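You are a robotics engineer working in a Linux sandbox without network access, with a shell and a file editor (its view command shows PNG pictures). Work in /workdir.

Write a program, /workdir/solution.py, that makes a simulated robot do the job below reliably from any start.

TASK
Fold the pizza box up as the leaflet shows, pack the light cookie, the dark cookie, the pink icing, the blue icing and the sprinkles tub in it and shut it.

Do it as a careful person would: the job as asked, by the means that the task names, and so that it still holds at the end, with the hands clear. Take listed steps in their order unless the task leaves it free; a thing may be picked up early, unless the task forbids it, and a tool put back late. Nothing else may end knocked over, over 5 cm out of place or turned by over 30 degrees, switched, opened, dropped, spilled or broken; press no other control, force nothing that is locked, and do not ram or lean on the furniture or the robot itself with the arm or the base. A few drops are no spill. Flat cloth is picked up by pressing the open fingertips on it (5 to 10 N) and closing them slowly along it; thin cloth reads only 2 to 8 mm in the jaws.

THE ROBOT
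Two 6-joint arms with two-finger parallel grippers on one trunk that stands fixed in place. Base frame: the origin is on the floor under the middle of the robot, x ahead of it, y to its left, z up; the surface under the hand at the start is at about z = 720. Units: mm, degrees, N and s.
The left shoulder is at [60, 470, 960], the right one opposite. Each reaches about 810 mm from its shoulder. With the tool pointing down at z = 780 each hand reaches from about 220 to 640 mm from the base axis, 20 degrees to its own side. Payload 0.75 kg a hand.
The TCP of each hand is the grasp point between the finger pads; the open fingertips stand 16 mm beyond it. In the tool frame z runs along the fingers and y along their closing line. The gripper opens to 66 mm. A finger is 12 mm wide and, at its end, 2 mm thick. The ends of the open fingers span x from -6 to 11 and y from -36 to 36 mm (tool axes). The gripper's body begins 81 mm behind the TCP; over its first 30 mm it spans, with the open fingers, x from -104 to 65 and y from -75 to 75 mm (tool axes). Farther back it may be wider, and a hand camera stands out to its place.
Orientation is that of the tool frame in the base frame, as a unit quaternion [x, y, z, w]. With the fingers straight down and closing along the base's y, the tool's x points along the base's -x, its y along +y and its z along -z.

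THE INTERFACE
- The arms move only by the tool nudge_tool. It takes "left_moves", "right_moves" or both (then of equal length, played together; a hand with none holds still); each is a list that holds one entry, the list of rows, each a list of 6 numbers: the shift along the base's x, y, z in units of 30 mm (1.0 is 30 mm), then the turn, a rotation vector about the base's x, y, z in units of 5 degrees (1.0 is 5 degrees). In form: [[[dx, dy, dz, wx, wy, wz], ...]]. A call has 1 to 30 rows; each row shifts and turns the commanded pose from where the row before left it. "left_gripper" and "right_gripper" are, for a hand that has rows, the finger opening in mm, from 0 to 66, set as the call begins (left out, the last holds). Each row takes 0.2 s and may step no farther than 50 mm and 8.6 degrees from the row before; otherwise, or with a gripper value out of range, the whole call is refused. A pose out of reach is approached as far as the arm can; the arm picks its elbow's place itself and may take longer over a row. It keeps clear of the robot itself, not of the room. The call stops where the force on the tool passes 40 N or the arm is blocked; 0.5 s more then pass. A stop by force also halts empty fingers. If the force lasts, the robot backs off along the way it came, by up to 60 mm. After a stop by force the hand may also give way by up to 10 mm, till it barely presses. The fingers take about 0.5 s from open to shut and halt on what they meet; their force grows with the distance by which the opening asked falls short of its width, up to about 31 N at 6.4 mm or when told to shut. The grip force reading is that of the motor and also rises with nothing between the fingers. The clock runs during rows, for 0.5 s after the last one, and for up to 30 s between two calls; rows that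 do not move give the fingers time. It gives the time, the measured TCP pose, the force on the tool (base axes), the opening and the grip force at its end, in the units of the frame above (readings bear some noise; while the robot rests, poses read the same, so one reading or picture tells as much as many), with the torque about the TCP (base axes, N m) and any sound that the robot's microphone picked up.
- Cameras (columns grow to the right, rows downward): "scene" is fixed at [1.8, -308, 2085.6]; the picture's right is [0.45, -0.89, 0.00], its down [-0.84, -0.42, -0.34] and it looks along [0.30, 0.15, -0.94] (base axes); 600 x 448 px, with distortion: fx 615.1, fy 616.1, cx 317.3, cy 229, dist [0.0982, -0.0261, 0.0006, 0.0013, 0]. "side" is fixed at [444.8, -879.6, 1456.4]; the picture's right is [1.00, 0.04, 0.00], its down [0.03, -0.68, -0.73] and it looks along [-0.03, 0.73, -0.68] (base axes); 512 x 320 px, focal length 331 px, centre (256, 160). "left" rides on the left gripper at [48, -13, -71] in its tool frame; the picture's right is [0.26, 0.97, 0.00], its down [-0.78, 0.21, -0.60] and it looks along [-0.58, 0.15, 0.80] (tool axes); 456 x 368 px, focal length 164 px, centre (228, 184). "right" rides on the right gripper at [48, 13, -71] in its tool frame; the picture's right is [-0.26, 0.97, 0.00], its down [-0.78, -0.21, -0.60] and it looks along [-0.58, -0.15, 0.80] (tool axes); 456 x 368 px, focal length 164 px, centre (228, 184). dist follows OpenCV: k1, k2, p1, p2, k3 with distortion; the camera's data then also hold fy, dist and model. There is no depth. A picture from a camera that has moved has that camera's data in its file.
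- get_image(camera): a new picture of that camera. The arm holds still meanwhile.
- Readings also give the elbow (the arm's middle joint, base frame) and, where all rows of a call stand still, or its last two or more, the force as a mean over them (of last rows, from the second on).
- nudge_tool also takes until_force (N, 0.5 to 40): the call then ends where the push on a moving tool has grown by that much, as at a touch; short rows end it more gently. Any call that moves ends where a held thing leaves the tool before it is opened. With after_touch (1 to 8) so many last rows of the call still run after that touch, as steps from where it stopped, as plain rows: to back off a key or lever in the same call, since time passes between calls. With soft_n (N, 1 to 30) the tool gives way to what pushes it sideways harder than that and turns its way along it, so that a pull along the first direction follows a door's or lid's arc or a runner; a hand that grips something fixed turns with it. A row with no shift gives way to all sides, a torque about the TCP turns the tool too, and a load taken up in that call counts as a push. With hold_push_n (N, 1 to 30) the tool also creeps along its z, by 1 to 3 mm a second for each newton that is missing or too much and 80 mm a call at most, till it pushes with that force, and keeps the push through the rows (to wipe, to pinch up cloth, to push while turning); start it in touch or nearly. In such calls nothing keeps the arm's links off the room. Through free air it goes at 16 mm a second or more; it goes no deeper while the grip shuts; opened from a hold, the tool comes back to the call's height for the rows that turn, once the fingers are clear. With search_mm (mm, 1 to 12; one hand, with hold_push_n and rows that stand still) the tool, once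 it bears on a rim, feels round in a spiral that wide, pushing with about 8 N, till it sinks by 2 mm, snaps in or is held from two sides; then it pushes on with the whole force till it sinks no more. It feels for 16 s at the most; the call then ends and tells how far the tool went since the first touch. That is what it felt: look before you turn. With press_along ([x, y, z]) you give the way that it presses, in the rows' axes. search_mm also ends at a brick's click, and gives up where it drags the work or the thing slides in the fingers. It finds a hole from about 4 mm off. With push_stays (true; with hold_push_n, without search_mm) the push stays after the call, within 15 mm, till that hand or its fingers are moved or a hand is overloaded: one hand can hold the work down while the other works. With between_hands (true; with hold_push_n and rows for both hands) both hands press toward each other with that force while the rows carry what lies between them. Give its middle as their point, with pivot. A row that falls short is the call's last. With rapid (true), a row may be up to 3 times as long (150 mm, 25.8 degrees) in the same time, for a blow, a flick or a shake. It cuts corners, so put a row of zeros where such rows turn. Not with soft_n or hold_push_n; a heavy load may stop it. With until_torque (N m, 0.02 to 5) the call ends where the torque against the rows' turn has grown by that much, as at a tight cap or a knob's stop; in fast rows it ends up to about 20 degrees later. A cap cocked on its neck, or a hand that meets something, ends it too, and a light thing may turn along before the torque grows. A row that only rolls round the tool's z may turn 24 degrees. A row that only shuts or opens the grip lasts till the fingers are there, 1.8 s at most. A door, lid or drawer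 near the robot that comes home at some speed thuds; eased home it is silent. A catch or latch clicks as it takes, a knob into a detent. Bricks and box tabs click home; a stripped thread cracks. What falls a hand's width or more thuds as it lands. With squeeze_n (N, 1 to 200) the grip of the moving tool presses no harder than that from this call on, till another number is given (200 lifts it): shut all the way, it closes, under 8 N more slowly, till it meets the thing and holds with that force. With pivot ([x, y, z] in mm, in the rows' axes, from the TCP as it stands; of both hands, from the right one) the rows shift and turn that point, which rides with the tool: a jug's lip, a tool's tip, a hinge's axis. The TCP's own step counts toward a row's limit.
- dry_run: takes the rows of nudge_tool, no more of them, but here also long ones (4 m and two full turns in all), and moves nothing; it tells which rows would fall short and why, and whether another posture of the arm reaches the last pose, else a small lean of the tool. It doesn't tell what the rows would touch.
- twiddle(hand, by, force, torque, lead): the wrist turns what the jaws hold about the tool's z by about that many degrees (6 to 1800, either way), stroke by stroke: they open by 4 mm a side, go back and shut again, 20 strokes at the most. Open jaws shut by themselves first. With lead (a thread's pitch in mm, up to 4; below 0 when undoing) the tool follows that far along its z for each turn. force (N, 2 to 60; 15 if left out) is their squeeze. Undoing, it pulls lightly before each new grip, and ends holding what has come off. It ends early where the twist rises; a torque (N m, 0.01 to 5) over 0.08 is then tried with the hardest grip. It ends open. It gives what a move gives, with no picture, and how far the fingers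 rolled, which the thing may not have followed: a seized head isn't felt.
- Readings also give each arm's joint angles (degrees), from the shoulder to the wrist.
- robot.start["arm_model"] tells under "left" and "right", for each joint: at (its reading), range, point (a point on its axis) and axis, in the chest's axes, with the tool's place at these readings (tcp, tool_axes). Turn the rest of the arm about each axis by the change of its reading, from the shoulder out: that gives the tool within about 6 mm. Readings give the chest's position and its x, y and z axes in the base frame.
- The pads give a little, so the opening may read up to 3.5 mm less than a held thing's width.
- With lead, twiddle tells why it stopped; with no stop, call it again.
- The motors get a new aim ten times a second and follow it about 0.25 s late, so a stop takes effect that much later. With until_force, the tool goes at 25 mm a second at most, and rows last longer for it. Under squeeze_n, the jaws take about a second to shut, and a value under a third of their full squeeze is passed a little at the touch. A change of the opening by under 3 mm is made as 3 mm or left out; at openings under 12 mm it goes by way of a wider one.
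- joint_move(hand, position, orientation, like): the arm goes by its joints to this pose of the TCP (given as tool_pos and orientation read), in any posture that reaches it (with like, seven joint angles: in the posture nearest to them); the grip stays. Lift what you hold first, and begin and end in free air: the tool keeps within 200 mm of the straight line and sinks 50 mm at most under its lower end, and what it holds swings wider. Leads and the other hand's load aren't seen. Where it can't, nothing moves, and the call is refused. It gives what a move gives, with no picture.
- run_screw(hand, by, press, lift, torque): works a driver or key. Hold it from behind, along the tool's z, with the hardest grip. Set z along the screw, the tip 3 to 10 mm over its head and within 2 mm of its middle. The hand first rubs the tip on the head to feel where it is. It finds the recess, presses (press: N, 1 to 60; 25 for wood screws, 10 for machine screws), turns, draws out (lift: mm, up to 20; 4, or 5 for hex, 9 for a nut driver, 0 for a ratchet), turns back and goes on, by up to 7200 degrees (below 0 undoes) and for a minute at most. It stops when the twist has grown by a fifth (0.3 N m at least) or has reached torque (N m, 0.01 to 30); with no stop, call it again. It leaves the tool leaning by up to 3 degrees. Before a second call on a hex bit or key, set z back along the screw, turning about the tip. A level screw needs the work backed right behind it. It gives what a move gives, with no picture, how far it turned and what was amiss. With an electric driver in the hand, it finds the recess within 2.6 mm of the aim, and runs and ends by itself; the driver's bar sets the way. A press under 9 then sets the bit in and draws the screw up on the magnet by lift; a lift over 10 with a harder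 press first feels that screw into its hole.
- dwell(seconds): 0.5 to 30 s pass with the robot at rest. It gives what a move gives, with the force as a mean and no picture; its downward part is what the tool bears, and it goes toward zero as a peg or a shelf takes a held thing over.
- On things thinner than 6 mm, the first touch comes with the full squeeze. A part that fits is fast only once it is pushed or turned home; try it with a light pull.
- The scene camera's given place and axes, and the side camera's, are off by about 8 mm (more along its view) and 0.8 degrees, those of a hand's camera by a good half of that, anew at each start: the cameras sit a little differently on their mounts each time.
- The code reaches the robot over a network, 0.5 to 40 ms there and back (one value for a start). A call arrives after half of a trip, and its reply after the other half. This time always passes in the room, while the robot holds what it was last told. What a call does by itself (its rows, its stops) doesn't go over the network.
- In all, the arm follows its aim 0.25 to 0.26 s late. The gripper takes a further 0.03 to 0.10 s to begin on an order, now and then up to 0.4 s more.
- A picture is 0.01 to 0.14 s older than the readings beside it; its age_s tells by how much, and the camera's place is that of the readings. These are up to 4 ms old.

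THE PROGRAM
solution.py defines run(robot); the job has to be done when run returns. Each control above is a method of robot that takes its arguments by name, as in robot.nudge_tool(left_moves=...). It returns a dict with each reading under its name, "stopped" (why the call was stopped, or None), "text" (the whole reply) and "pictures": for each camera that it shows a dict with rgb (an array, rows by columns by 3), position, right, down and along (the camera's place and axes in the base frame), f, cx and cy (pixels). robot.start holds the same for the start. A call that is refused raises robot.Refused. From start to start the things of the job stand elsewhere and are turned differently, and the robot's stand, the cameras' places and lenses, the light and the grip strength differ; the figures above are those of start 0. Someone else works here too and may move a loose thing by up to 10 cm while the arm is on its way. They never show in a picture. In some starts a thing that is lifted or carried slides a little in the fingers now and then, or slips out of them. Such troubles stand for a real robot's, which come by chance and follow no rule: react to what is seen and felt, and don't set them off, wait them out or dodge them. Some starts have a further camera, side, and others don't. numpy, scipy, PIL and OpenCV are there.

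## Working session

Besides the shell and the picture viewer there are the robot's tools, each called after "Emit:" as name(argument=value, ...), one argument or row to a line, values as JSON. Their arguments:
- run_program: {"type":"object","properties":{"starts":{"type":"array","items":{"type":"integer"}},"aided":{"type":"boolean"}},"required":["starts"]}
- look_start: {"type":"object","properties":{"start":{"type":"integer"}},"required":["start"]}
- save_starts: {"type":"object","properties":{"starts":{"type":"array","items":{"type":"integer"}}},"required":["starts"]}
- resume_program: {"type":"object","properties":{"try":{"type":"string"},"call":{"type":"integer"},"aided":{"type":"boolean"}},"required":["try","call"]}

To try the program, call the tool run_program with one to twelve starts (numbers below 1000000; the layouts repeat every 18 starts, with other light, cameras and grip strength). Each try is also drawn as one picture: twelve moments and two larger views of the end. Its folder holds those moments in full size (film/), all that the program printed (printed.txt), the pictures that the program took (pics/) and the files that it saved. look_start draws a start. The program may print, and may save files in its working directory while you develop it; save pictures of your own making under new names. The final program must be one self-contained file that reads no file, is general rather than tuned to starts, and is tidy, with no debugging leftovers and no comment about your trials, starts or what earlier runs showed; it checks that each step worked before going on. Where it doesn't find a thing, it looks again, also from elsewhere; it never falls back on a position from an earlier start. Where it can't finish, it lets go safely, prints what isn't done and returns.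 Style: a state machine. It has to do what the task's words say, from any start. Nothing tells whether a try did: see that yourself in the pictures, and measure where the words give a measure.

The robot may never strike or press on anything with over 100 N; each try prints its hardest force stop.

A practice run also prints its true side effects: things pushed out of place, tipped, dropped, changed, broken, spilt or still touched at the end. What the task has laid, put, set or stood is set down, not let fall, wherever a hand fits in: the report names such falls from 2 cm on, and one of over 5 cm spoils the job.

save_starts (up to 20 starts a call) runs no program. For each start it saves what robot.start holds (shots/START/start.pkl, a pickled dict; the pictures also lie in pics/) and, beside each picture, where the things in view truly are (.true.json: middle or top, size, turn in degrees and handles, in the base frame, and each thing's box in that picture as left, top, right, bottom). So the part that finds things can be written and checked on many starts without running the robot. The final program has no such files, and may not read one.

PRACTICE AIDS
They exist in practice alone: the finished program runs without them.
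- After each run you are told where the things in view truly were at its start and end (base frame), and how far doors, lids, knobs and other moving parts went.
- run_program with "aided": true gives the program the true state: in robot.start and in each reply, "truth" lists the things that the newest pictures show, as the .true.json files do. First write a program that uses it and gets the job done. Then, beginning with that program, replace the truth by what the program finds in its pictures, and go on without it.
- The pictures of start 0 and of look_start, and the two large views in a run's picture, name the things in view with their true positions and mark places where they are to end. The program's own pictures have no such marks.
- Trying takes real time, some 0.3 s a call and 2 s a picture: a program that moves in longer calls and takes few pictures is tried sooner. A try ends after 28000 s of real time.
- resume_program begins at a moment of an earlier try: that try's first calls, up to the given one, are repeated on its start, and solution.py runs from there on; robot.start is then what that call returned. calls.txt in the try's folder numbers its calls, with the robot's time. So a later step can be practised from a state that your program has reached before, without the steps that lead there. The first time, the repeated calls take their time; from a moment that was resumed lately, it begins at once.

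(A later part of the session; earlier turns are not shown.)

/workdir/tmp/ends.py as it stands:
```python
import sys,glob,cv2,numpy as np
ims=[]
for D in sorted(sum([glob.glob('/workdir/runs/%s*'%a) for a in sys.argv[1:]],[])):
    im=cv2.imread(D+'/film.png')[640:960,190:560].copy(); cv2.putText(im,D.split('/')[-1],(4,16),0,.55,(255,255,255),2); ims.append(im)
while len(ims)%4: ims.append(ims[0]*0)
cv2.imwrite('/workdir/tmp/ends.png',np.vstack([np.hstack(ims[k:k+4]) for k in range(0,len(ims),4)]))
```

Emit:
run_program(
  starts=[108,109,113,119,121,123,124,110,111,114,117,122],
)

```text
start 108: the program ran to its end; ended at 1315 s after 883 calls; force stops 0; side effects: none; picture: runs/088_start108/film.png
truly, at the start (base frame, mm): pizza box middle [364.0, -161.0, 721.0], turned 161.0 degrees; light cookie middle [333.0, 193.0, 732.0], turned -90.0 degrees; pizza box inside top [363.0, -163.0, 723.0], turned 161.0 degrees; dark cookie middle [345.0, 117.0, 732.0], turned -70.0 degrees; pink icing middle [420.0, 193.0, 735.0], turned -90.0 degrees; blue icing middle [430.0, 117.0, 735.0], turned -90.0 degrees; sprinkles tub middle [503.0, 155.0, 735.0], turned -90.0 degrees; teal party tray middle [415.0, 155.0, 725.0], turned -90.0 degrees; pizza box inner wall middle [420.0, 4.0, 721.0], turned to 0.0 degrees (shut 90.0, open 0.0); pizza box right side middle [255.0, -124.0, 721.0], turned to 0.0 degrees (shut 90.0, open 0.0); pizza box front wall middle [403.0, -47.0, 721.0], turned to -0.0 degrees (shut 90.0, open 0.0); pizza box right front ear middle [294.0, -8.0, 721.0], turned to -0.0 degrees (shut 90.0, open 0.0); pizza box wall top middle [412.0, -21.0, 721.0], turned to -0.0 degrees (shut 90.0, open 0.0); pizza box back wall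 middle [325.0, -276.0, 721.0], turned to -0.0 degrees (shut 90.0, open 0.0); pizza box right back ear middle [216.0, -238.0, 721.0], turned to 0.0 degrees (shut 90.0, open 0.0); pizza box left side middle [474.0, -199.0, 721.0], turned to 0.0 degrees (shut 90.0, open 0.0)
truly, at the end (base frame, mm): pizza box middle [371.0, -148.0, 721.0], turned -178.0 degrees; light cookie middle [335.0, -185.0, 731.0], turned -60.0 degrees; pizza box inside top [371.0, -150.0, 723.0], turned -178.0 degrees; dark cookie middle [333.0, -109.0, 731.0], turned 16.0 degrees; pink icing middle [418.0, -205.0, 734.0], turned -166.0 degrees; blue icing middle [398.0, -147.0, 734.0], turned -134.0 degrees; sprinkles tub middle [418.0, -105.0, 734.0], turned -119.0 degrees; teal party tray middle [417.0, 154.0, 725.0], turned -90.0 degrees; pizza box wall top middle [368.0, -55.0, 770.0], turned to 85.9 degrees (shut 90.0, open 0.0); lighting board middle [585.0, 665.0, 767.0], turned -180.0 degrees
truly, parts that move: pizza box inner wall turns from 90 (shut) to 0 (open) degrees: 0 at the start, 0 to 104.2 on the way, 93.2 at the end; pizza box right side turns from 90 (shut) to 0 (open) degrees: 0 at the start, 0 to 145.9 on the way, 90.6 at the end; pizza box front wall turns from 90 (shut) to 0 (open) degrees: -0 at the start, -6 to 90.6 on the way, 89.4 at the end; pizza box right front ear turns from 90 (shut) to 0 (open) degrees: -0 at the start, -22.8 to 152 on the way, 89.6 at the end; pizza box wall top turns from 90 (shut) to 0 (open) degrees: -0 at the start, -0 to 97.7 on the way, 85.9 at the end; pizza box back wall turns from 90 (shut) to 0 (open) degrees: -0 at the start, -5.8 to 90.5 on the way, 87.5 at the end; pizza box right back ear turns from 90 (shut) to 0 (open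) degrees: 0 at the start, -23.2 to 150.8 on the way, 89.5 at the end; pizza box left side turns from 90 (shut) to 0 (open) degrees: 0 at the start, 0 to 145.4 on the way, 89.9 at the end
sides: the right hand has lost its hold
sides: the right hand has lost its hold

start 109: the program ran to its end; ended at 1376 s after 887 calls; force stops 0; side effects: none; picture: runs/088_start109/film.png
truly, at the start (base frame, mm): pizza box middle [375.0, -152.0, 721.0], turned 146.0 degrees; light cookie middle [335.0, 212.0, 732.0], turned -92.0 degrees; pizza box inside top [374.0, -153.0, 723.0], turned 146.0 degrees; dark cookie middle [344.0, 136.0, 732.0], turned -72.0 degrees; pink icing middle [421.0, 209.0, 735.0], turned -92.0 degrees; blue icing middle [429.0, 133.0, 735.0], turned -92.0 degrees; sprinkles tub middle [503.0, 168.0, 735.0], turned -92.0 degrees; pizza box front wall middle [444.0, -52.0, 721.0], turned to -0.0 degrees (shut 90.0, open 0.0); pizza box left side middle [471.0, -217.0, 721.0], turned to -0.0 degrees (shut 90.0, open 0.0); pizza box right side middle [280.0, -86.0, 721.0], turned to 0.0 degrees (shut 90.0, open 0.0); pizza box wall top middle [459.0, -29.0, 721.0], turned to -0.0 degrees (shut 90.0, open 0.0); pizza box back wall middle [307.0, -251.0, 721.0], turned to -0.0 degrees (shut 90.0, open 0.0); pizza box left front ear middle [540.0, -116.0, 721.0], turned to -0.0 degrees (shut 90.0, open 0.0); pizza box inner wall middle [474.0, -7.0, 721.0], turned to -0.0 degrees (shut 90.0, open 0.0); teal party tray middle [415.0, 171.0, 725.0], turned -92.0 degrees; pizza box right front ear middle [349.0, 15.0, 721.0], turned to 0.0 degrees (shut 90.0, open 0.0)
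truly, at the end (base frame, mm): pizza box middle [372.0, -153.0, 721.0], turned -177.0 degrees; light cookie middle [335.0, -195.0, 731.0], turned -136.0 degrees; pizza box inside top [372.0, -155.0, 723.0], turned -177.0 degrees; dark cookie middle [335.0, -113.0, 731.0], turned 15.0 degrees; pink icing middle [424.0, -205.0, 734.0], turned -169.0 degrees; blue icing middle [396.0, -152.0, 734.0], turned -138.0 degrees; sprinkles tub middle [419.0, -112.0, 734.0], turned -122.0 degrees; teal party tray middle [423.0, 166.0, 725.0], turned -92.0 degrees
truly, parts that move: pizza box front wall turns from 90 (shut) to 0 (open) degrees: -0 at the start, -3.6 to 90.6 on the way, 89.4 at the end; pizza box left side turns from 90 (shut) to 0 (open) degrees: -0 at the start, -0 to 144.8 on the way, 89.7 at the end; pizza box right side turns from 90 (shut) to 0 (open) degrees: 0 at the start, 0 to 146.1 on the way, 89.6 at the end; pizza box wall top turns from 90 (shut) to 0 (open) degrees: -0 at the start, -0 to 97.9 on the way, 82.9 at the end; pizza box back wall turns from 90 (shut) to 0 (open) degrees: -0 at the start, -3.9 to 90.5 on the way, 87.5 at the end; pizza box left front ear turns from 90 (shut) to 0 (open) degrees: -0 at the start, -19.7 to 151.9 on the way, 89.6 at the end; pizza box inner wall turns from 90 (shut) to 0 (open) degrees: -0 at the start, -0 to 109.2 on the way, 96.2 at the end; pizza box right front ear turns from 90 (shut) to 0 (open) degrees: 0 at the start, -23.5 to 152 on the way, 89.6 at the end
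sides: the fingers missed the ear

start 113: the program ran to its end; ended at 1726 s after 1145 calls; force stops 0; side effects: none; picture: runs/088_start113/film.png
truly, at the start (base frame, mm): pizza box middle [317.0, -239.0, 721.0], turned -147.0 degrees; light cookie middle [415.0, 145.0, 732.0], turned -109.0 degrees; pizza box inside top [318.0, -241.0, 723.0], turned -147.0 degrees; dark cookie middle [402.0, 70.0, 732.0], turned -89.0 degrees; pink icing middle [497.0, 118.0, 735.0], turned -109.0 degrees; blue icing middle [483.0, 43.0, 735.0], turned -109.0 degrees; sprinkles tub middle [564.0, 55.0, 735.0], turned -109.0 degrees; pizza box left side middle [414.0, -177.0, 721.0], turned to 0.0 degrees (shut 90.0, open 0.0); pizza box back wall middle [382.0, -341.0, 721.0], turned to -0.0 degrees (shut 90.0, open 0.0); pizza box front wall middle [252.0, -138.0, 721.0], turned to -0.0 degrees (shut 90.0, open 0.0); pizza box left back ear middle [479.0, -279.0, 721.0], turned to 0.0 degrees (shut 90.0, open 0.0); pizza box left front ear middle [348.0, -74.0, 721.0], turned to -0.0 degrees (shut 90.0, open 0.0); pizza box wall top middle [237.0, -114.0, 721.0], turned to -0.0 degrees (shut 90.0, open 0.0); pizza box right side middle [219.0, -302.0, 721.0], turned to 0.0 degrees (shut 90.0, open 0.0); pizza box inner wall middle [223.0, -92.0, 721.0], turned to 0.0 degrees (shut 90.0, open 0.0); pizza box right back ear middle [284.0, -403.0, 721.0], turned to 0.0 degrees (shut 90.0, open 0.0)
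truly, at the end (base frame, mm): pizza box middle [374.0, -154.0, 721.0], turned -177.0 degrees; light cookie middle [338.0, -193.0, 731.0], turned 70.0 degrees; pizza box inside top [374.0, -156.0, 723.0], turned -177.0 degrees; dark cookie middle [334.0, -116.0, 731.0], turned -27.0 degrees; pink icing middle [427.0, -199.0, 734.0], turned -153.0 degrees; blue icing middle [406.0, -153.0, 734.0], turned 178.0 degrees; sprinkles tub middle [418.0, -98.0, 734.0], turned 162.0 degrees; lighting board middle [535.0, 615.0, 767.0], turned -180.0 degrees; teal party tray middle [486.0, 82.0, 725.0], turned -109.0 degrees
truly, parts that move: pizza box left side turns from 90 (shut) to 0 (open) degrees: 0 at the start, 0 to 145.3 on the way, 89.6 at the end; pizza box back wall turns from 90 (shut) to 0 (open) degrees: -0 at the start, -3 to 90.5 on the way, 89 at the end; pizza box front wall turns from 90 (shut) to 0 (open) degrees: -0 at the start, -3.7 to 90.6 on the way, 89.4 at the end; pizza box left back ear turns from 90 (shut) to 0 (open) degrees: 0 at the start, -21.4 to 151.9 on the way, 90.1 at the end; pizza box left front ear turns from 90 (shut) to 0 (open) degrees: -0 at the start, -21 to 152.8 on the way, 89.6 at the end; pizza box wall top turns from 90 (shut) to 0 (open) degrees: -0 at the start, -0 to 98.2 on the way, 86.3 at the end; pizza box right side turns from 90 (shut) to 0 (open) degrees: 0 at the start, 0 to 145.2 on the way, 89.4 at the end; pizza box inner wall turns from 90 (shut) to 0 (open) degrees: 0 at the start, -0.1 to 105.9 on the way, 92.8 at the end
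sides: the fingers missed the ear
sides: the fingers missed the ear
sides: the fingers missed the ear
sides: the right hand has lost its hold

start 119: the program ran to its end; ended at 1505 s after 947 calls; force stops 0; side effects: none; picture: runs/088_start119/film.png
truly, at the start (base frame, mm): pizza box middle [306.0, -295.0, 721.0], turned 175.0 degrees; light cookie middle [283.0, 93.0, 732.0], turned -90.0 degrees; pizza box inside top [306.0, -297.0, 723.0], turned 175.0 degrees; dark cookie middle [295.0, 17.0, 732.0], turned -70.0 degrees; pink icing middle [370.0, 93.0, 735.0], turned -90.0 degrees; blue icing middle [380.0, 17.0, 735.0], turned -90.0 degrees; sprinkles tub middle [453.0, 55.0, 735.0], turned -90.0 degrees; teal party tray middle [365.0, 55.0, 725.0], turned -90.0 degrees; pizza box inner wall middle [322.0, -121.0, 721.0], turned to 0.0 degrees (shut 90.0, open 0.0); pizza box left side middle [422.0, -306.0, 721.0], turned to 0.0 degrees (shut 90.0, open 0.0); pizza box wall top middle [320.0, -148.0, 721.0], turned to -0.0 degrees (shut 90.0, open 0.0); pizza box left back ear middle [411.0, -425.0, 721.0], turned to 0.0 degrees (shut 90.0, open 0.0); pizza box back wall middle [296.0, -416.0, 721.0], turned to -0.0 degrees (shut 90.0, open 0.0); pizza box front wall middle [317.0, -175.0, 721.0], turned to -0.0 degrees (shut 90.0, open 0.0); pizza box left front ear middle [432.0, -184.0, 721.0], turned to -0.0 degrees (shut 90.0, open 0.0); pizza box right front ear middle [202.0, -163.0, 721.0], turned to -0.0 degrees (shut 90.0, open 0.0)
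truly, at the end (base frame, mm): pizza box middle [378.0, -143.0, 721.0], turned -176.0 degrees; light cookie middle [344.0, -184.0, 731.0], turned -93.0 degrees; pizza box inside top [378.0, -144.0, 723.0], turned -176.0 degrees; dark cookie middle [341.0, -109.0, 731.0], turned -26.0 degrees; pink icing middle [433.0, -192.0, 734.0], turned -178.0 degrees; blue icing middle [406.0, -137.0, 734.0], turned -43.0 degrees; sprinkles tub middle [421.0, -86.0, 734.0], turned -59.0 degrees; lighting board middle [535.0, 565.0, 767.0], turned -180.0 degrees; teal party tray middle [366.0, 58.0, 725.0], turned -90.0 degrees; pizza box wall top middle [372.0, -49.0, 770.0], turned to 86.1 degrees (shut 90.0, open 0.0)
truly, parts that move: pizza box inner wall turns from 90 (shut) to 0 (open) degrees: 0 at the start, 0 to 108.4 on the way, 93 at the end; pizza box left side turns from 90 (shut) to 0 (open) degrees: 0 at the start, 0 to 144.5 on the way, 89.5 at the end; pizza box wall top turns from 90 (shut) to 0 (open) degrees: -0 at the start, -0 to 98.3 on the way, 86.1 at the end; pizza box left back ear turns from 90 (shut) to 0 (open) degrees: 0 at the start, -19.5 to 151.9 on the way, 90.3 at the end; pizza box back wall turns from 90 (shut) to 0 (open) degrees: -0 at the start, -2.3 to 90.5 on the way, 88.1 at the end; pizza box front wall turns from 90 (shut) to 0 (open) degrees: -0 at the start, -4 to 90.6 on the way, 89.4 at the end; pizza box left front ear turns from 90 (shut) to 0 (open) degrees: -0 at the start, -19.1 to 151.2 on the way, 89.6 at the end; pizza box right front ear turns from 90 (shut) to 0 (open) degrees: -0 at the start, -19.9 to 152 on the way, 89.6 at the end
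sides: the fingers missed the ear
sides: the fingers missed the ear
wings: the card has been moved

start 121: the program ran to its end; ended at 1430 s after 930 calls; force stops 0; side effects: none; picture: runs/088_start121/film.png
truly, at the start (base frame, mm): pizza box middle [358.0, -161.0, 721.0], turned -180.0 degrees; light cookie middle [331.0, 255.0, 732.0], turned -92.0 degrees; pizza box inside top [358.0, -163.0, 723.0], turned -180.0 degrees; dark cookie middle [341.0, 179.0, 732.0], turned -72.0 degrees; pink icing middle [418.0, 253.0, 735.0], turned -92.0 degrees; blue icing middle [426.0, 176.0, 735.0], turned -92.0 degrees; sprinkles tub middle [500.0, 212.0, 735.0], turned -92.0 degrees; pizza box front wall middle [358.0, -40.0, 721.0], turned to -0.0 degrees (shut 90.0, open 0.0); pizza box left side middle [474.0, -161.0, 721.0], turned to 0.0 degrees (shut 90.0, open 0.0); pizza box left front ear middle [473.0, -38.0, 721.0], turned to -0.0 degrees (shut 90.0, open 0.0); pizza box wall top middle [358.0, -13.0, 721.0], turned to -0.0 degrees (shut 90.0, open 0.0); pizza box inner wall middle [358.0, 14.0, 721.0], turned to 0.0 degrees (shut 90.0, open 0.0); pizza box right side middle [243.0, -162.0, 721.0], turned to 0.0 degrees (shut 90.0, open 0.0); pizza box right front ear middle [242.0, -39.0, 721.0], turned to -0.0 degrees (shut 90.0, open 0.0); pizza box back wall middle [359.0, -282.0, 721.0], turned to -0.0 degrees (shut 90.0, open 0.0); pizza box left back ear middle [474.0, -281.0, 721.0], turned to 0.0 degrees (shut 90.0, open 0.0)
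truly, at the end (base frame, mm): pizza box middle [372.0, -150.0, 721.0], turned -178.0 degrees; light cookie middle [337.0, -195.0, 731.0], turned -170.0 degrees; pizza box inside top [372.0, -152.0, 723.0], turned -178.0 degrees; dark cookie middle [335.0, -118.0, 731.0], turned 15.0 degrees; pink icing middle [424.0, -205.0, 734.0], turned 176.0 degrees; blue icing middle [405.0, -155.0, 734.0], turned -138.0 degrees; sprinkles tub middle [420.0, -111.0, 734.0], turned -153.0 degrees; teal party tray middle [417.0, 213.0, 725.0], turned -92.0 degrees
truly, parts that move: pizza box front wall turns from 90 (shut) to 0 (open) degrees: -0 at the start, -4.1 to 90.6 on the way, 89.5 at the end; pizza box left side turns from 90 (shut) to 0 (open) degrees: 0 at the start, 0 to 144.9 on the way, 89.6 at the end; pizza box left front ear turns from 90 (shut) to 0 (open) degrees: -0 at the start, -20.1 to 152 on the way, 89.6 at the end; pizza box wall top turns from 90 (shut) to 0 (open) degrees: -0 at the start, -0 to 97.8 on the way, 82.4 at the end; pizza box inner wall turns from 90 (shut) to 0 (open) degrees: 0 at the start, 0 to 108.9 on the way, 96.6 at the end; pizza box right side turns from 90 (shut) to 0 (open) degrees: 0 at the start, 0 to 144.8 on the way, 91 at the end; pizza box right front ear turns from 90 (shut) to 0 (open) degrees: -0 at the start, -19.5 to 151.5 on the way, 89.6 at the end; pizza box back wall turns from 90 (shut) to 0 (open) degrees: -0 at the start, -2.7 to 90.5 on the way, 87.5 at the end
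sides: the fingers missed the ear

start 123: the program ran to its end; ended at 1187 s after 769 calls; force stops 0; side effects: none; picture: runs/088_start123/film.png
truly, at the start (base frame, mm): pizza box middle [383.0, -336.0, 721.0], turned 171.0 degrees; light cookie middle [342.0, 52.0, 732.0], turned -100.0 degrees; pizza box inside top [382.0, -337.0, 723.0], turned 171.0 degrees; dark cookie middle [341.0, -25.0, 732.0], turned -80.0 degrees; pink icing middle [427.0, 37.0, 735.0], turned -100.0 degrees; blue icing middle [425.0, -39.0, 735.0], turned -100.0 degrees; sprinkles tub middle [503.0, -14.0, 735.0], turned -100.0 degrees; pizza box front wall middle [401.0, -216.0, 721.0], turned to -0.0 degrees (shut 90.0, open 0.0); pizza box wall top middle [406.0, -189.0, 721.0], turned to -0.0 degrees (shut 90.0, open 0.0); pizza box right side middle [268.0, -318.0, 721.0], turned to 0.0 degrees (shut 90.0, open 0.0); pizza box right front ear middle [287.0, -197.0, 721.0], turned to -0.0 degrees (shut 90.0, open 0.0); pizza box inner wall middle [410.0, -163.0, 721.0], turned to 0.0 degrees (shut 90.0, open 0.0); pizza box left side middle [497.0, -353.0, 721.0], turned to 0.0 degrees (shut 90.0, open 0.0); pizza box left front ear middle [516.0, -233.0, 721.0], turned to -0.0 degrees (shut 90.0, open 0.0); teal party tray middle [416.0, 1.0, 725.0], turned -100.0 degrees; pizza box back wall middle [364.0, -455.0, 721.0], turned to -0.0 degrees (shut 90.0, open 0.0)
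truly, at the end (base frame, mm): pizza box middle [406.0, -210.0, 721.0], turned -168.0 degrees; light cookie middle [377.0, -258.0, 731.0], turned -37.0 degrees; pizza box inside top [407.0, -211.0, 723.0], turned -168.0 degrees; dark cookie middle [363.0, -185.0, 731.0], turned -167.0 degrees; pink icing middle [455.0, -252.0, 734.0], turned -53.0 degrees; blue icing middle [437.0, -213.0, 734.0], turned 169.0 degrees; sprinkles tub middle [432.0, -147.0, 734.0], turned -29.0 degrees; lighting board middle [585.0, 515.0, 767.0], turned -180.0 degrees; pizza box right back ear middle [362.0, -314.0, 746.0], turned to 89.4 degrees (shut 90.0, open 0.0); pizza box back wall middle [426.0, -305.0, 746.0], turned to 87.5 degrees (shut 90.0, open 0.0); teal party tray middle [419.0, 4.0, 725.0], turned -99.0 degrees
truly, parts that move: pizza box front wall turns from 90 (shut) to 0 (open) degrees: -0 at the start, -4.8 to 90.7 on the way, 89.5 at the end; pizza box wall top turns from 90 (shut) to 0 (open) degrees: -0 at the start, -0 to 98.5 on the way, 81.6 at the end; pizza box right side turns from 90 (shut) to 0 (open) degrees: 0 at the start, 0 to 144.8 on the way, 89.7 at the end; pizza box right front ear turns from 90 (shut) to 0 (open) degrees: -0 at the start, -19.7 to 152 on the way, 89.6 at the end; pizza box inner wall turns from 90 (shut) to 0 (open) degrees: 0 at the start, 0 to 105.9 on the way, 97.5 at the end; pizza box left side turns from 90 (shut) to 0 (open) degrees: 0 at the start, 0 to 144.9 on the way, 89.6 at the end; pizza box left front ear turns from 90 (shut) to 0 (open) degrees: -0 at the start, -20.1 to 149.3 on the way, 89.6 at the end; pizza box back wall turns from 90 (shut) to 0 (open) degrees: -0 at the start, -2.2 to 90.5 on the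 way, 87.5 at the end

start 124: the program ran to its end; ended at 198 s after 166 calls; force stops 2, the hardest at 40 N; side effects: none; picture: runs/088_start124/film.png
truly, at the start (base frame, mm): pizza box middle [308.0, -262.0, 721.0], turned 158.0 degrees; light cookie middle [281.0, 150.0, 732.0], turned -94.0 degrees; pizza box inside top [307.0, -264.0, 723.0], turned 158.0 degrees; dark cookie middle [288.0, 73.0, 732.0], turned -74.0 degrees; pink icing middle [368.0, 144.0, 735.0], turned -94.0 degrees; blue icing middle [372.0, 67.0, 735.0], turned -94.0 degrees; sprinkles tub middle [448.0, 100.0, 735.0], turned -94.0 degrees; teal party tray middle [360.0, 106.0, 725.0], turned -94.0 degrees; pizza box front wall middle [352.0, -150.0, 721.0], turned to -0.0 degrees (shut 90.0, open 0.0); pizza box wall top middle [362.0, -125.0, 721.0], turned to -0.0 degrees (shut 90.0, open 0.0); pizza box left front ear middle [460.0, -191.0, 721.0], turned to -0.0 degrees (shut 90.0, open 0.0); pizza box inner wall middle [372.0, -100.0, 721.0], turned to -0.0 degrees (shut 90.0, open 0.0); pizza box left side middle [415.0, -305.0, 721.0], turned to 0.0 degrees (shut 90.0, open 0.0); pizza box right front ear middle [245.0, -106.0, 721.0], turned to -0.0 degrees (shut 90.0, open 0.0); pizza box right side middle [200.0, -220.0, 721.0], turned to 0.0 degrees (shut 90.0, open 0.0); pizza box back wall middle [263.0, -375.0, 721.0], turned to -0.0 degrees (shut 90.0, open 0.0)
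truly, at the end (base frame, mm): pizza box middle [311.0, -260.0, 722.0], turned 159.0 degrees; light cookie middle [281.0, 150.0, 732.0], turned -94.0 degrees; pizza box inside top [311.0, -261.0, 723.0], turned 159.0 degrees; dark cookie middle [288.0, 73.0, 732.0], turned -74.0 degrees; pink icing middle [368.0, 144.0, 735.0], turned -94.0 degrees; blue icing middle [372.0, 67.0, 735.0], turned -94.0 degrees; sprinkles tub middle [448.0, 100.0, 735.0], turned -94.0 degrees; pizza box left lid wing middle [323.0, -521.0, 722.0], turned to 0.1 degrees (shut 90.0, open 0.0); pizza box lid flap middle [185.0, -583.0, 721.0], turned to -0.0 degrees (shut 90.0, open 0.0); teal party tray middle [360.0, 106.0, 725.0], turned -94.0 degrees; pizza box left back ear middle [375.0, -414.0, 722.0], turned to 0.1 degrees (shut 90.0, open 0.0); pizza box lid middle [226.0, -480.0, 721.0], turned to 0.0 degrees (shut 90.0, open 0.0); lighting board middle [535.0, 615.0, 767.0], turned -180.0 degrees; pizza box back wall middle [267.0, -372.0, 721.0], turned to -0.0 degrees (shut 90.0, open 0.0); pizza box left side middle [419.0, -302.0, 722.0], turned to 0.0 degrees (shut 90.0, open 0.0)
truly, parts that move: pizza box front wall turns from 90 (shut) to 0 (open) degrees: -0 at the start, -0 to -0 on the way, 0 at the end; pizza box wall top turns from 90 (shut) to 0 (open) degrees: -0 at the start, -0 to -0 on the way, 0 at the end; pizza box left front ear turns from 90 (shut) to 0 (open) degrees: -0 at the start, -0 to -0 on the way, 0 at the end; pizza box inner wall turns from 90 (shut) to 0 (open) degrees: -0 at the start, -0 to -0 on the way, 0 at the end; pizza box left side turns from 90 (shut) to 0 (open) degrees: 0 at the start, 0 to 0 on the way, 0 at the end; pizza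 box right front ear turns from 90 (shut) to 0 (open) degrees: -0 at the start, -0 to -0 on the way, 0 at the end; pizza box right side turns from 90 (shut) to 0 (open) degrees: 0 at the start, 0 to 0 on the way, 0 at the end; pizza box back wall turns from 90 (shut) to 0 (open) degrees: -0 at the start, -0 to -0 on the way, -0 at the end
survey: the right hand was stopped
survey: the right hand was stopped
Not done: survey, sides, ears, front_wall, back_wall, wings, flap, packing, lid

start 110: the program ran to its end; ended at 1435 s after 960 calls; force stops 0; side effects: none; picture: runs/088_start110/film.png
truly, at the start (base frame, mm): pizza box middle [408.0, -250.0, 721.0], turned 148.0 degrees; light cookie middle [328.0, 92.0, 732.0], turned -86.0 degrees; pizza box inside top [407.0, -251.0, 723.0], turned 148.0 degrees; dark cookie middle [345.0, 17.0, 732.0], turned -66.0 degrees; pink icing middle [415.0, 98.0, 735.0], turned -86.0 degrees; blue icing middle [430.0, 22.0, 735.0], turned -86.0 degrees; sprinkles tub middle [500.0, 65.0, 735.0], turned -86.0 degrees; pizza box right side middle [310.0, -189.0, 721.0], turned to 0.0 degrees (shut 90.0, open 0.0); pizza box right front ear middle [374.0, -85.0, 721.0], turned to -0.0 degrees (shut 90.0, open 0.0); pizza box front wall middle [472.0, -147.0, 721.0], turned to -0.0 degrees (shut 90.0, open 0.0); pizza box wall top middle [486.0, -124.0, 721.0], turned to -0.0 degrees (shut 90.0, open 0.0); teal party tray middle [412.0, 59.0, 725.0], turned -86.0 degrees; pizza box inner wall middle [500.0, -101.0, 721.0], turned to 0.0 degrees (shut 90.0, open 0.0); pizza box right back ear middle [246.0, -291.0, 721.0], turned to 0.0 degrees (shut 90.0, open 0.0); pizza box back wall middle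 [344.0, -352.0, 721.0], turned to -0.0 degrees (shut 90.0, open 0.0); pizza box left side middle [506.0, -311.0, 721.0], turned to 0.0 degrees (shut 90.0, open 0.0)
truly, at the end (base frame, mm): pizza box middle [383.0, -146.0, 721.0], turned -175.0 degrees; light cookie middle [351.0, -185.0, 731.0], turned -39.0 degrees; pizza box inside top [383.0, -148.0, 723.0], turned -175.0 degrees; dark cookie middle [346.0, -111.0, 731.0], turned -4.0 degrees; pink icing middle [436.0, -191.0, 734.0], turned -174.0 degrees; blue icing middle [416.0, -148.0, 734.0], turned -173.0 degrees; sprinkles tub middle [427.0, -97.0, 734.0], turned -160.0 degrees; teal party tray middle [417.0, 64.0, 725.0], turned -86.0 degrees; lighting board middle [585.0, 565.0, 767.0], turned -180.0 degrees
truly, parts that move: pizza box right side turns from 90 (shut) to 0 (open) degrees: 0 at the start, -0.1 to 145 on the way, 91.6 at the end; pizza box right front ear turns from 90 (shut) to 0 (open) degrees: -0 at the start, -20.3 to 151.4 on the way, 89.6 at the end; pizza box front wall turns from 90 (shut) to 0 (open) degrees: -0 at the start, -4.2 to 90.7 on the way, 89.5 at the end; pizza box wall top turns from 90 (shut) to 0 (open) degrees: -0 at the start, -0 to 97.8 on the way, 81.9 at the end; pizza box inner wall turns from 90 (shut) to 0 (open) degrees: 0 at the start, 0 to 109.1 on the way, 97.2 at the end; pizza box right back ear turns from 90 (shut) to 0 (open) degrees: 0 at the start, -20.7 to 150.8 on the way, 89.5 at the end; pizza box back wall turns from 90 (shut) to 0 (open) degrees: -0 at the start, -2.4 to 90.6 on the way, 87.5 at the end; pizza box left side turns from 90 (shut) to 0 (open) degrees: 0 at the start, 0 to 143.9 on the way, 91.6 at the end
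sides: the right hand has lost its hold

start 111: the program ran to its end; ended at 1498 s after 1019 calls; force stops 0; side effects: none; picture: runs/088_start111/film.png
truly, at the start (base frame, mm): pizza box middle [413.0, -246.0, 721.0], turned 165.0 degrees; light cookie middle [524.0, 62.0, 732.0], turned 82.0 degrees; pizza box inside top [413.0, -248.0, 723.0], turned 165.0 degrees; dark cookie middle [523.0, 139.0, 732.0], turned 102.0 degrees; pink icing middle [438.0, 74.0, 735.0], turned 82.0 degrees; blue icing middle [438.0, 151.0, 735.0], turned 82.0 degrees; sprinkles tub middle [361.0, 124.0, 735.0], turned 82.0 degrees; pizza box front wall middle [444.0, -129.0, 721.0], turned to -0.0 degrees (shut 90.0, open 0.0); pizza box right side middle [301.0, -217.0, 721.0], turned to 0.0 degrees (shut 90.0, open 0.0); pizza box right front ear middle [332.0, -98.0, 721.0], turned to -0.0 degrees (shut 90.0, open 0.0); pizza box wall top middle [451.0, -103.0, 721.0], turned to -0.0 degrees (shut 90.0, open 0.0); pizza box inner wall middle [458.0, -77.0, 721.0], turned to 0.0 degrees (shut 90.0, open 0.0); teal party tray middle [448.0, 111.0, 725.0], turned 82.0 degrees; pizza box left side middle [525.0, -275.0, 721.0], turned to 0.0 degrees (shut 90.0, open 0.0); pizza box left front ear middle [556.0, -157.0, 721.0], turned to -0.0 degrees (shut 90.0, open 0.0); pizza box back wall middle [383.0, -363.0, 721.0], turned to -0.0 degrees (shut 90.0, open 0.0)
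truly, at the end (base frame, mm): pizza box middle [372.0, -143.0, 721.0], turned -176.0 degrees; light cookie middle [337.0, -187.0, 731.0], turned 113.0 degrees; pizza box inside top [372.0, -145.0, 723.0], turned -176.0 degrees; dark cookie middle [333.0, -113.0, 731.0], turned -14.0 degrees; pink icing middle [421.0, -192.0, 734.0], turned -6.0 degrees; blue icing middle [405.0, -141.0, 734.0], turned 38.0 degrees; sprinkles tub middle [413.0, -92.0, 734.0], turned 113.0 degrees; teal party tray middle [452.0, 112.0, 725.0], turned 82.0 degrees; lighting board middle [535.0, 615.0, 767.0], turned -180.0 degrees; pizza box wall top middle [366.0, -50.0, 770.0], turned to 85.2 degrees (shut 90.0, open 0.0)
truly, parts that move: pizza box front wall turns from 90 (shut) to 0 (open) degrees: -0 at the start, -4.3 to 90.6 on the way, 89.4 at the end; pizza box right side turns from 90 (shut) to 0 (open) degrees: 0 at the start, 0 to 145.6 on the way, 90.1 at the end; pizza box right front ear turns from 90 (shut) to 0 (open) degrees: -0 at the start, -22.3 to 151.2 on the way, 89.6 at the end; pizza box wall top turns from 90 (shut) to 0 (open) degrees: -0 at the start, -0 to 98.1 on the way, 85.2 at the end; pizza box inner wall turns from 90 (shut) to 0 (open) degrees: 0 at the start, 0 to 104 on the way, 93.9 at the end; pizza box left side turns from 90 (shut) to 0 (open) degrees: 0 at the start, 0 to 145.5 on the way, 89.6 at the end; pizza box left front ear turns from 90 (shut) to 0 (open) degrees: -0 at the start, -21.6 to 151.1 on the way, 89.6 at the end; pizza box back wall turns from 90 (shut) to 0 (open) degrees: -0 at the start, -5.8 to 90.5 on the way, 87.6 at the end
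sides: the fingers missed the ear
sides: the right hand has lost its hold

start 114: the program ran to its end; ended at 1432 s after 920 calls; force stops 1, the hardest at 40 N; side effects: none; picture: runs/088_start114/film.png
truly, at the start (base frame, mm): pizza box middle [516.0, -304.0, 721.0], turned -171.0 degrees; light cookie middle [567.0, 25.0, 732.0], turned 100.0 degrees; pizza box inside top [516.0, -306.0, 723.0], turned -171.0 degrees; dark cookie middle [543.0, 98.0, 732.0], turned 120.0 degrees; pink icing middle [481.0, 11.0, 735.0], turned 100.0 degrees; blue icing middle [459.0, 84.0, 735.0], turned 100.0 degrees; sprinkles tub middle [393.0, 35.0, 735.0], turned 100.0 degrees; pizza box right side middle [402.0, -323.0, 721.0], turned to 0.0 degrees (shut 90.0, open 0.0); pizza box right back ear middle [421.0, -441.0, 721.0], turned to 0.0 degrees (shut 90.0, open 0.0); pizza box right front ear middle [382.0, -202.0, 721.0], turned to -0.0 degrees (shut 90.0, open 0.0); pizza box back wall middle [535.0, -423.0, 721.0], turned to -0.0 degrees (shut 90.0, open 0.0); pizza box front wall middle [496.0, -185.0, 721.0], turned to -0.0 degrees (shut 90.0, open 0.0); teal party tray middle [480.0, 49.0, 725.0], turned 100.0 degrees; pizza box wall top middle [491.0, -158.0, 721.0], turned to -0.0 degrees (shut 90.0, open 0.0); pizza box left side middle [630.0, -285.0, 721.0], turned to 0.0 degrees (shut 90.0, open 0.0); pizza box inner wall middle [487.0, -131.0, 721.0], turned to 0.0 degrees (shut 90.0, open 0.0)
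truly, at the end (base frame, mm): pizza box middle [370.0, -166.0, 721.0], turned -177.0 degrees; light cookie middle [336.0, -210.0, 731.0], turned 85.0 degrees; pizza box inside top [370.0, -168.0, 723.0], turned -177.0 degrees; dark cookie middle [331.0, -133.0, 731.0], turned 15.0 degrees; pink icing middle [423.0, -219.0, 734.0], turned 10.0 degrees; blue icing middle [401.0, -158.0, 734.0], turned 116.0 degrees; sprinkles tub middle [415.0, -105.0, 734.0], turned 143.0 degrees; lighting board middle [585.0, 565.0, 767.0], turned -180.0 degrees; teal party tray middle [487.0, 54.0, 725.0], turned 99.0 degrees
truly, parts that move: pizza box right side turns from 90 (shut) to 0 (open) degrees: 0 at the start, 0 to 145.1 on the way, 89.5 at the end; pizza box right back ear turns from 90 (shut) to 0 (open) degrees: 0 at the start, -21.1 to 151 on the way, 89.4 at the end; pizza box right front ear turns from 90 (shut) to 0 (open) degrees: -0 at the start, -20.7 to 152.2 on the way, 89.6 at the end; pizza box back wall turns from 90 (shut) to 0 (open) degrees: -0 at the start, -2.3 to 90.6 on the way, 87.9 at the end; pizza box front wall turns from 90 (shut) to 0 (open) degrees: -0 at the start, -6 to 90.7 on the way, 89.4 at the end; pizza box wall top turns from 90 (shut) to 0 (open) degrees: -0 at the start, -0 to 98.4 on the way, 83.9 at the end; pizza box left side turns from 90 (shut) to 0 (open) degrees: 0 at the start, 0 to 144.9 on the way, 89.5 at the end; pizza box inner wall turns from 90 (shut) to 0 (open) degrees: 0 at the start, 0 to 108.8 on the way, 95.2 at the end
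sides: the right hand was stopped
sides: the right hand has lost its hold
packing: the sprinkles tub has been moved

start 117: the program ran to its end; ended at 1372 s after 928 calls; force stops 0; side effects: none; picture: runs/088_start117/film.png
truly, at the start (base frame, mm): pizza box middle [454.0, -262.0, 721.0], turned 170.0 degrees; light cookie middle [283.0, 143.0, 732.0], turned -90.0 degrees; pizza box inside top [454.0, -263.0, 723.0], turned 170.0 degrees; dark cookie middle [295.0, 67.0, 732.0], turned -70.0 degrees; pink icing middle [370.0, 143.0, 735.0], turned -90.0 degrees; blue icing middle [380.0, 67.0, 735.0], turned -90.0 degrees; sprinkles tub middle [453.0, 105.0, 735.0], turned -90.0 degrees; pizza box right side middle [340.0, -241.0, 721.0], turned to 0.0 degrees (shut 90.0, open 0.0); pizza box right front ear middle [362.0, -121.0, 721.0], turned to -0.0 degrees (shut 90.0, open 0.0); teal party tray middle [365.0, 105.0, 725.0], turned -90.0 degrees; pizza box front wall middle [475.0, -143.0, 721.0], turned to -0.0 degrees (shut 90.0, open 0.0); pizza box wall top middle [480.0, -116.0, 721.0], turned to -0.0 degrees (shut 90.0, open 0.0); pizza box inner wall middle [485.0, -89.0, 721.0], turned to 0.0 degrees (shut 90.0, open 0.0); pizza box right back ear middle [319.0, -359.0, 721.0], turned to 0.0 degrees (shut 90.0, open 0.0); pizza box back wall middle [433.0, -380.0, 721.0], turned to -0.0 degrees (shut 90.0, open 0.0); pizza box left side middle [568.0, -282.0, 721.0], turned to 0.0 degrees (shut 90.0, open 0.0)
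truly, at the end (base frame, mm): pizza box middle [373.0, -152.0, 721.0], turned -176.0 degrees; light cookie middle [338.0, -195.0, 731.0], turned -73.0 degrees; pizza box inside top [373.0, -154.0, 723.0], turned -176.0 degrees; dark cookie middle [333.0, -119.0, 731.0], turned -11.0 degrees; pink icing middle [427.0, -203.0, 734.0], turned -179.0 degrees; sprinkles tub middle [416.0, -101.0, 734.0], turned -118.0 degrees; teal party tray middle [368.0, 111.0, 725.0], turned -91.0 degrees; lighting board middle [535.0, 615.0, 767.0], turned -180.0 degrees
truly, parts that move: pizza box right side turns from 90 (shut) to 0 (open) degrees: 0 at the start, -0.1 to 144.8 on the way, 90 at the end; pizza box right front ear turns from 90 (shut) to 0 (open) degrees: -0 at the start, -19.8 to 151.5 on the way, 89.6 at the end; pizza box front wall turns from 90 (shut) to 0 (open) degrees: -0 at the start, -4.2 to 90.6 on the way, 89.4 at the end; pizza box wall top turns from 90 (shut) to 0 (open) degrees: -0 at the start, -0 to 98.2 on the way, 86 at the end; pizza box inner wall turns from 90 (shut) to 0 (open) degrees: 0 at the start, 0 to 104.3 on the way, 93.1 at the end; pizza box right back ear turns from 90 (shut) to 0 (open) degrees: 0 at the start, -20.2 to 150.6 on the way, 89.4 at the end; pizza box back wall turns from 90 (shut) to 0 (open) degrees: -0 at the start, -2.4 to 90.5 on the way, 87.5 at the end; pizza box left side turns from 90 (shut) to 0 (open) degrees: 0 at the start, 0 to 145 on the way, 89.7 at the end
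sides: the fingers missed the ear

start 122: the program ran to its end; ended at 1462 s after 961 calls; force stops 0; side effects: none; picture: runs/088_start122/film.png
truly, at the start (base frame, mm): pizza box middle [443.0, -316.0, 721.0], turned -171.0 degrees; light cookie middle [367.0, 118.0, 732.0], turned -105.0 degrees; pizza box inside top [443.0, -317.0, 723.0], turned -171.0 degrees; dark cookie middle [360.0, 41.0, 732.0], turned -85.0 degrees; pink icing middle [452.0, 95.0, 735.0], turned -105.0 degrees; blue icing middle [442.0, 19.0, 735.0], turned -105.0 degrees; sprinkles tub middle [522.0, 38.0, 735.0], turned -105.0 degrees; teal party tray middle [437.0, 60.0, 725.0], turned -105.0 degrees; pizza box front wall middle [424.0, -196.0, 721.0], turned to -0.0 degrees (shut 90.0, open 0.0); pizza box wall top middle [420.0, -169.0, 721.0], turned to -0.0 degrees (shut 90.0, open 0.0); pizza box right front ear middle [310.0, -213.0, 721.0], turned to -0.0 degrees (shut 90.0, open 0.0); pizza box right side middle [329.0, -334.0, 721.0], turned to 0.0 degrees (shut 90.0, open 0.0); pizza box inner wall middle [416.0, -143.0, 721.0], turned to 0.0 degrees (shut 90.0, open 0.0); pizza box left front ear middle [538.0, -177.0, 721.0], turned to -0.0 degrees (shut 90.0, open 0.0); pizza box left side middle [557.0, -298.0, 721.0], turned to 0.0 degrees (shut 90.0, open 0.0); pizza box back wall middle [462.0, -435.0, 721.0], turned to -0.0 degrees (shut 90.0, open 0.0)
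truly, at the end (base frame, mm): pizza box middle [375.0, -166.0, 721.0], turned -177.0 degrees; light cookie middle [344.0, -207.0, 731.0], turned -164.0 degrees; pizza box inside top [375.0, -168.0, 723.0], turned -177.0 degrees; dark cookie middle [334.0, -129.0, 731.0], turned -40.0 degrees; pink icing middle [424.0, -216.0, 734.0], turned -150.0 degrees; blue icing middle [408.0, -165.0, 734.0], turned 163.0 degrees; sprinkles tub middle [418.0, -113.0, 734.0], turned -163.0 degrees; lighting board middle [585.0, 565.0, 767.0], turned -180.0 degrees; teal party tray middle [442.0, 66.0, 725.0], turned -106.0 degrees
truly, parts that move: pizza box front wall turns from 90 (shut) to 0 (open) degrees: -0 at the start, -3.1 to 90.7 on the way, 89.4 at the end; pizza box wall top turns from 90 (shut) to 0 (open) degrees: -0 at the start, -0 to 98.3 on the way, 82.5 at the end; pizza box right front ear turns from 90 (shut) to 0 (open) degrees: -0 at the start, -20 to 152.4 on the way, 89.6 at the end; pizza box right side turns from 90 (shut) to 0 (open) degrees: 0 at the start, 0 to 143.2 on the way, 89.5 at the end; pizza box inner wall turns from 90 (shut) to 0 (open) degrees: 0 at the start, -0.2 to 108 on the way, 96.6 at the end; pizza box left front ear turns from 90 (shut) to 0 (open) degrees: -0 at the start, -20 to 152.4 on the way, 89.6 at the end; pizza box left side turns from 90 (shut) to 0 (open) degrees: 0 at the start, 0 to 144.9 on the way, 89.5 at the end; pizza box back wall turns from 90 (shut) to 0 (open) degrees: -0 at the start, -2.3 to 90.5 on the way, 88.4 at the end
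packing: the dark cookie has been moved
```

```bash
cd /workdir && python3 tmp/ends.py 088; ls runs | tail -14; cat runs/088_start124/calls.txt | head -80; cat runs/088_start124/printed.txt
```

```text
087_start32
087_start35
088_start108
088_start109
088_start110
088_start111
088_start113
088_start114
088_start117
088_start119
088_start121
088_start122
088_start123
088_start124
1 1.5 s joint_move
2 3.6 s joint_move
3 3.6 s get_image
4 7.1 s joint_move
5 7.8 s nudge_tool
6 7.8 s get_image
7 10.7 s joint_move
8 11.5 s nudge_tool
9 11.5 s get_image
10 13.0 s joint_move
11 13.8 s nudge_tool
12 13.8 s get_image
13 15.6 s joint_move
14 16.3 s nudge_tool
15 16.3 s get_image
16 18.3 s joint_move
17 19.0 s nudge_tool
18 19.0 s get_image
19 22.1 s joint_move
20 22.8 s nudge_tool
21 22.8 s get_image
22 25.5 s joint_move
23 26.3 s nudge_tool
24 26.3 s get_image
25 28.0 s joint_move
26 28.7 s nudge_tool
27 28.8 s get_image
28 30.4 s joint_move
29 31.1 s nudge_tool
30 31.1 s get_image
31 33.7 s joint_move
32 34.4 s nudge_tool
33 34.4 s get_image
34 36.8 s joint_move
35 37.5 s nudge_tool
36 37.5 s get_image
37 39.4 s joint_move
38 40.1 s nudge_tool
39 40.1 s get_image
40 44.7 s joint_move
41 45.4 s nudge_tool
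42 45.4 s get_image
43 48.0 s joint_move
44 49.6 s joint_move
45 50.3 s nudge_tool
46 50.3 s get_image
47 51.7 s joint_move
48 52.5 s nudge_tool
49 52.5 s get_image
50 54.2 s joint_move
51 55.0 s nudge_tool
52 55.0 s get_image
53 56.7 s joint_move
54 57.4 s nudge_tool
55 57.4 s get_image
56 59.9 s joint_move
57 60.6 s nudge_tool
58 60.6 s get_image
59 63.0 s joint_move
60 63.7 s nudge_tool
61 63.8 s get_image
62 65.2 s joint_move
63 65.9 s nudge_tool
64 66.0 s get_image
65 67.8 s joint_move
66 68.5 s nudge_tool
67 68.5 s get_image
68 71.0 s joint_move
69 71.7 s nudge_tool
70 71.7 s get_image
71 73.7 s joint_move
72 73.7 s get_image
73 83.4 s nudge_tool
74 85.4 s joint_move
75 86.9 s nudge_tool
76 88.4 s nudge_tool
77 90.0 s nudge_tool
78 91.2 s joint_move
79 92.8 s nudge_tool
80 94.6 s nudge_tool
survey: the right hand was stopped
survey: the right hand was stopped
Not done: survey, sides, ears, front_wall, back_wall, wings, flap, packing, lid
```

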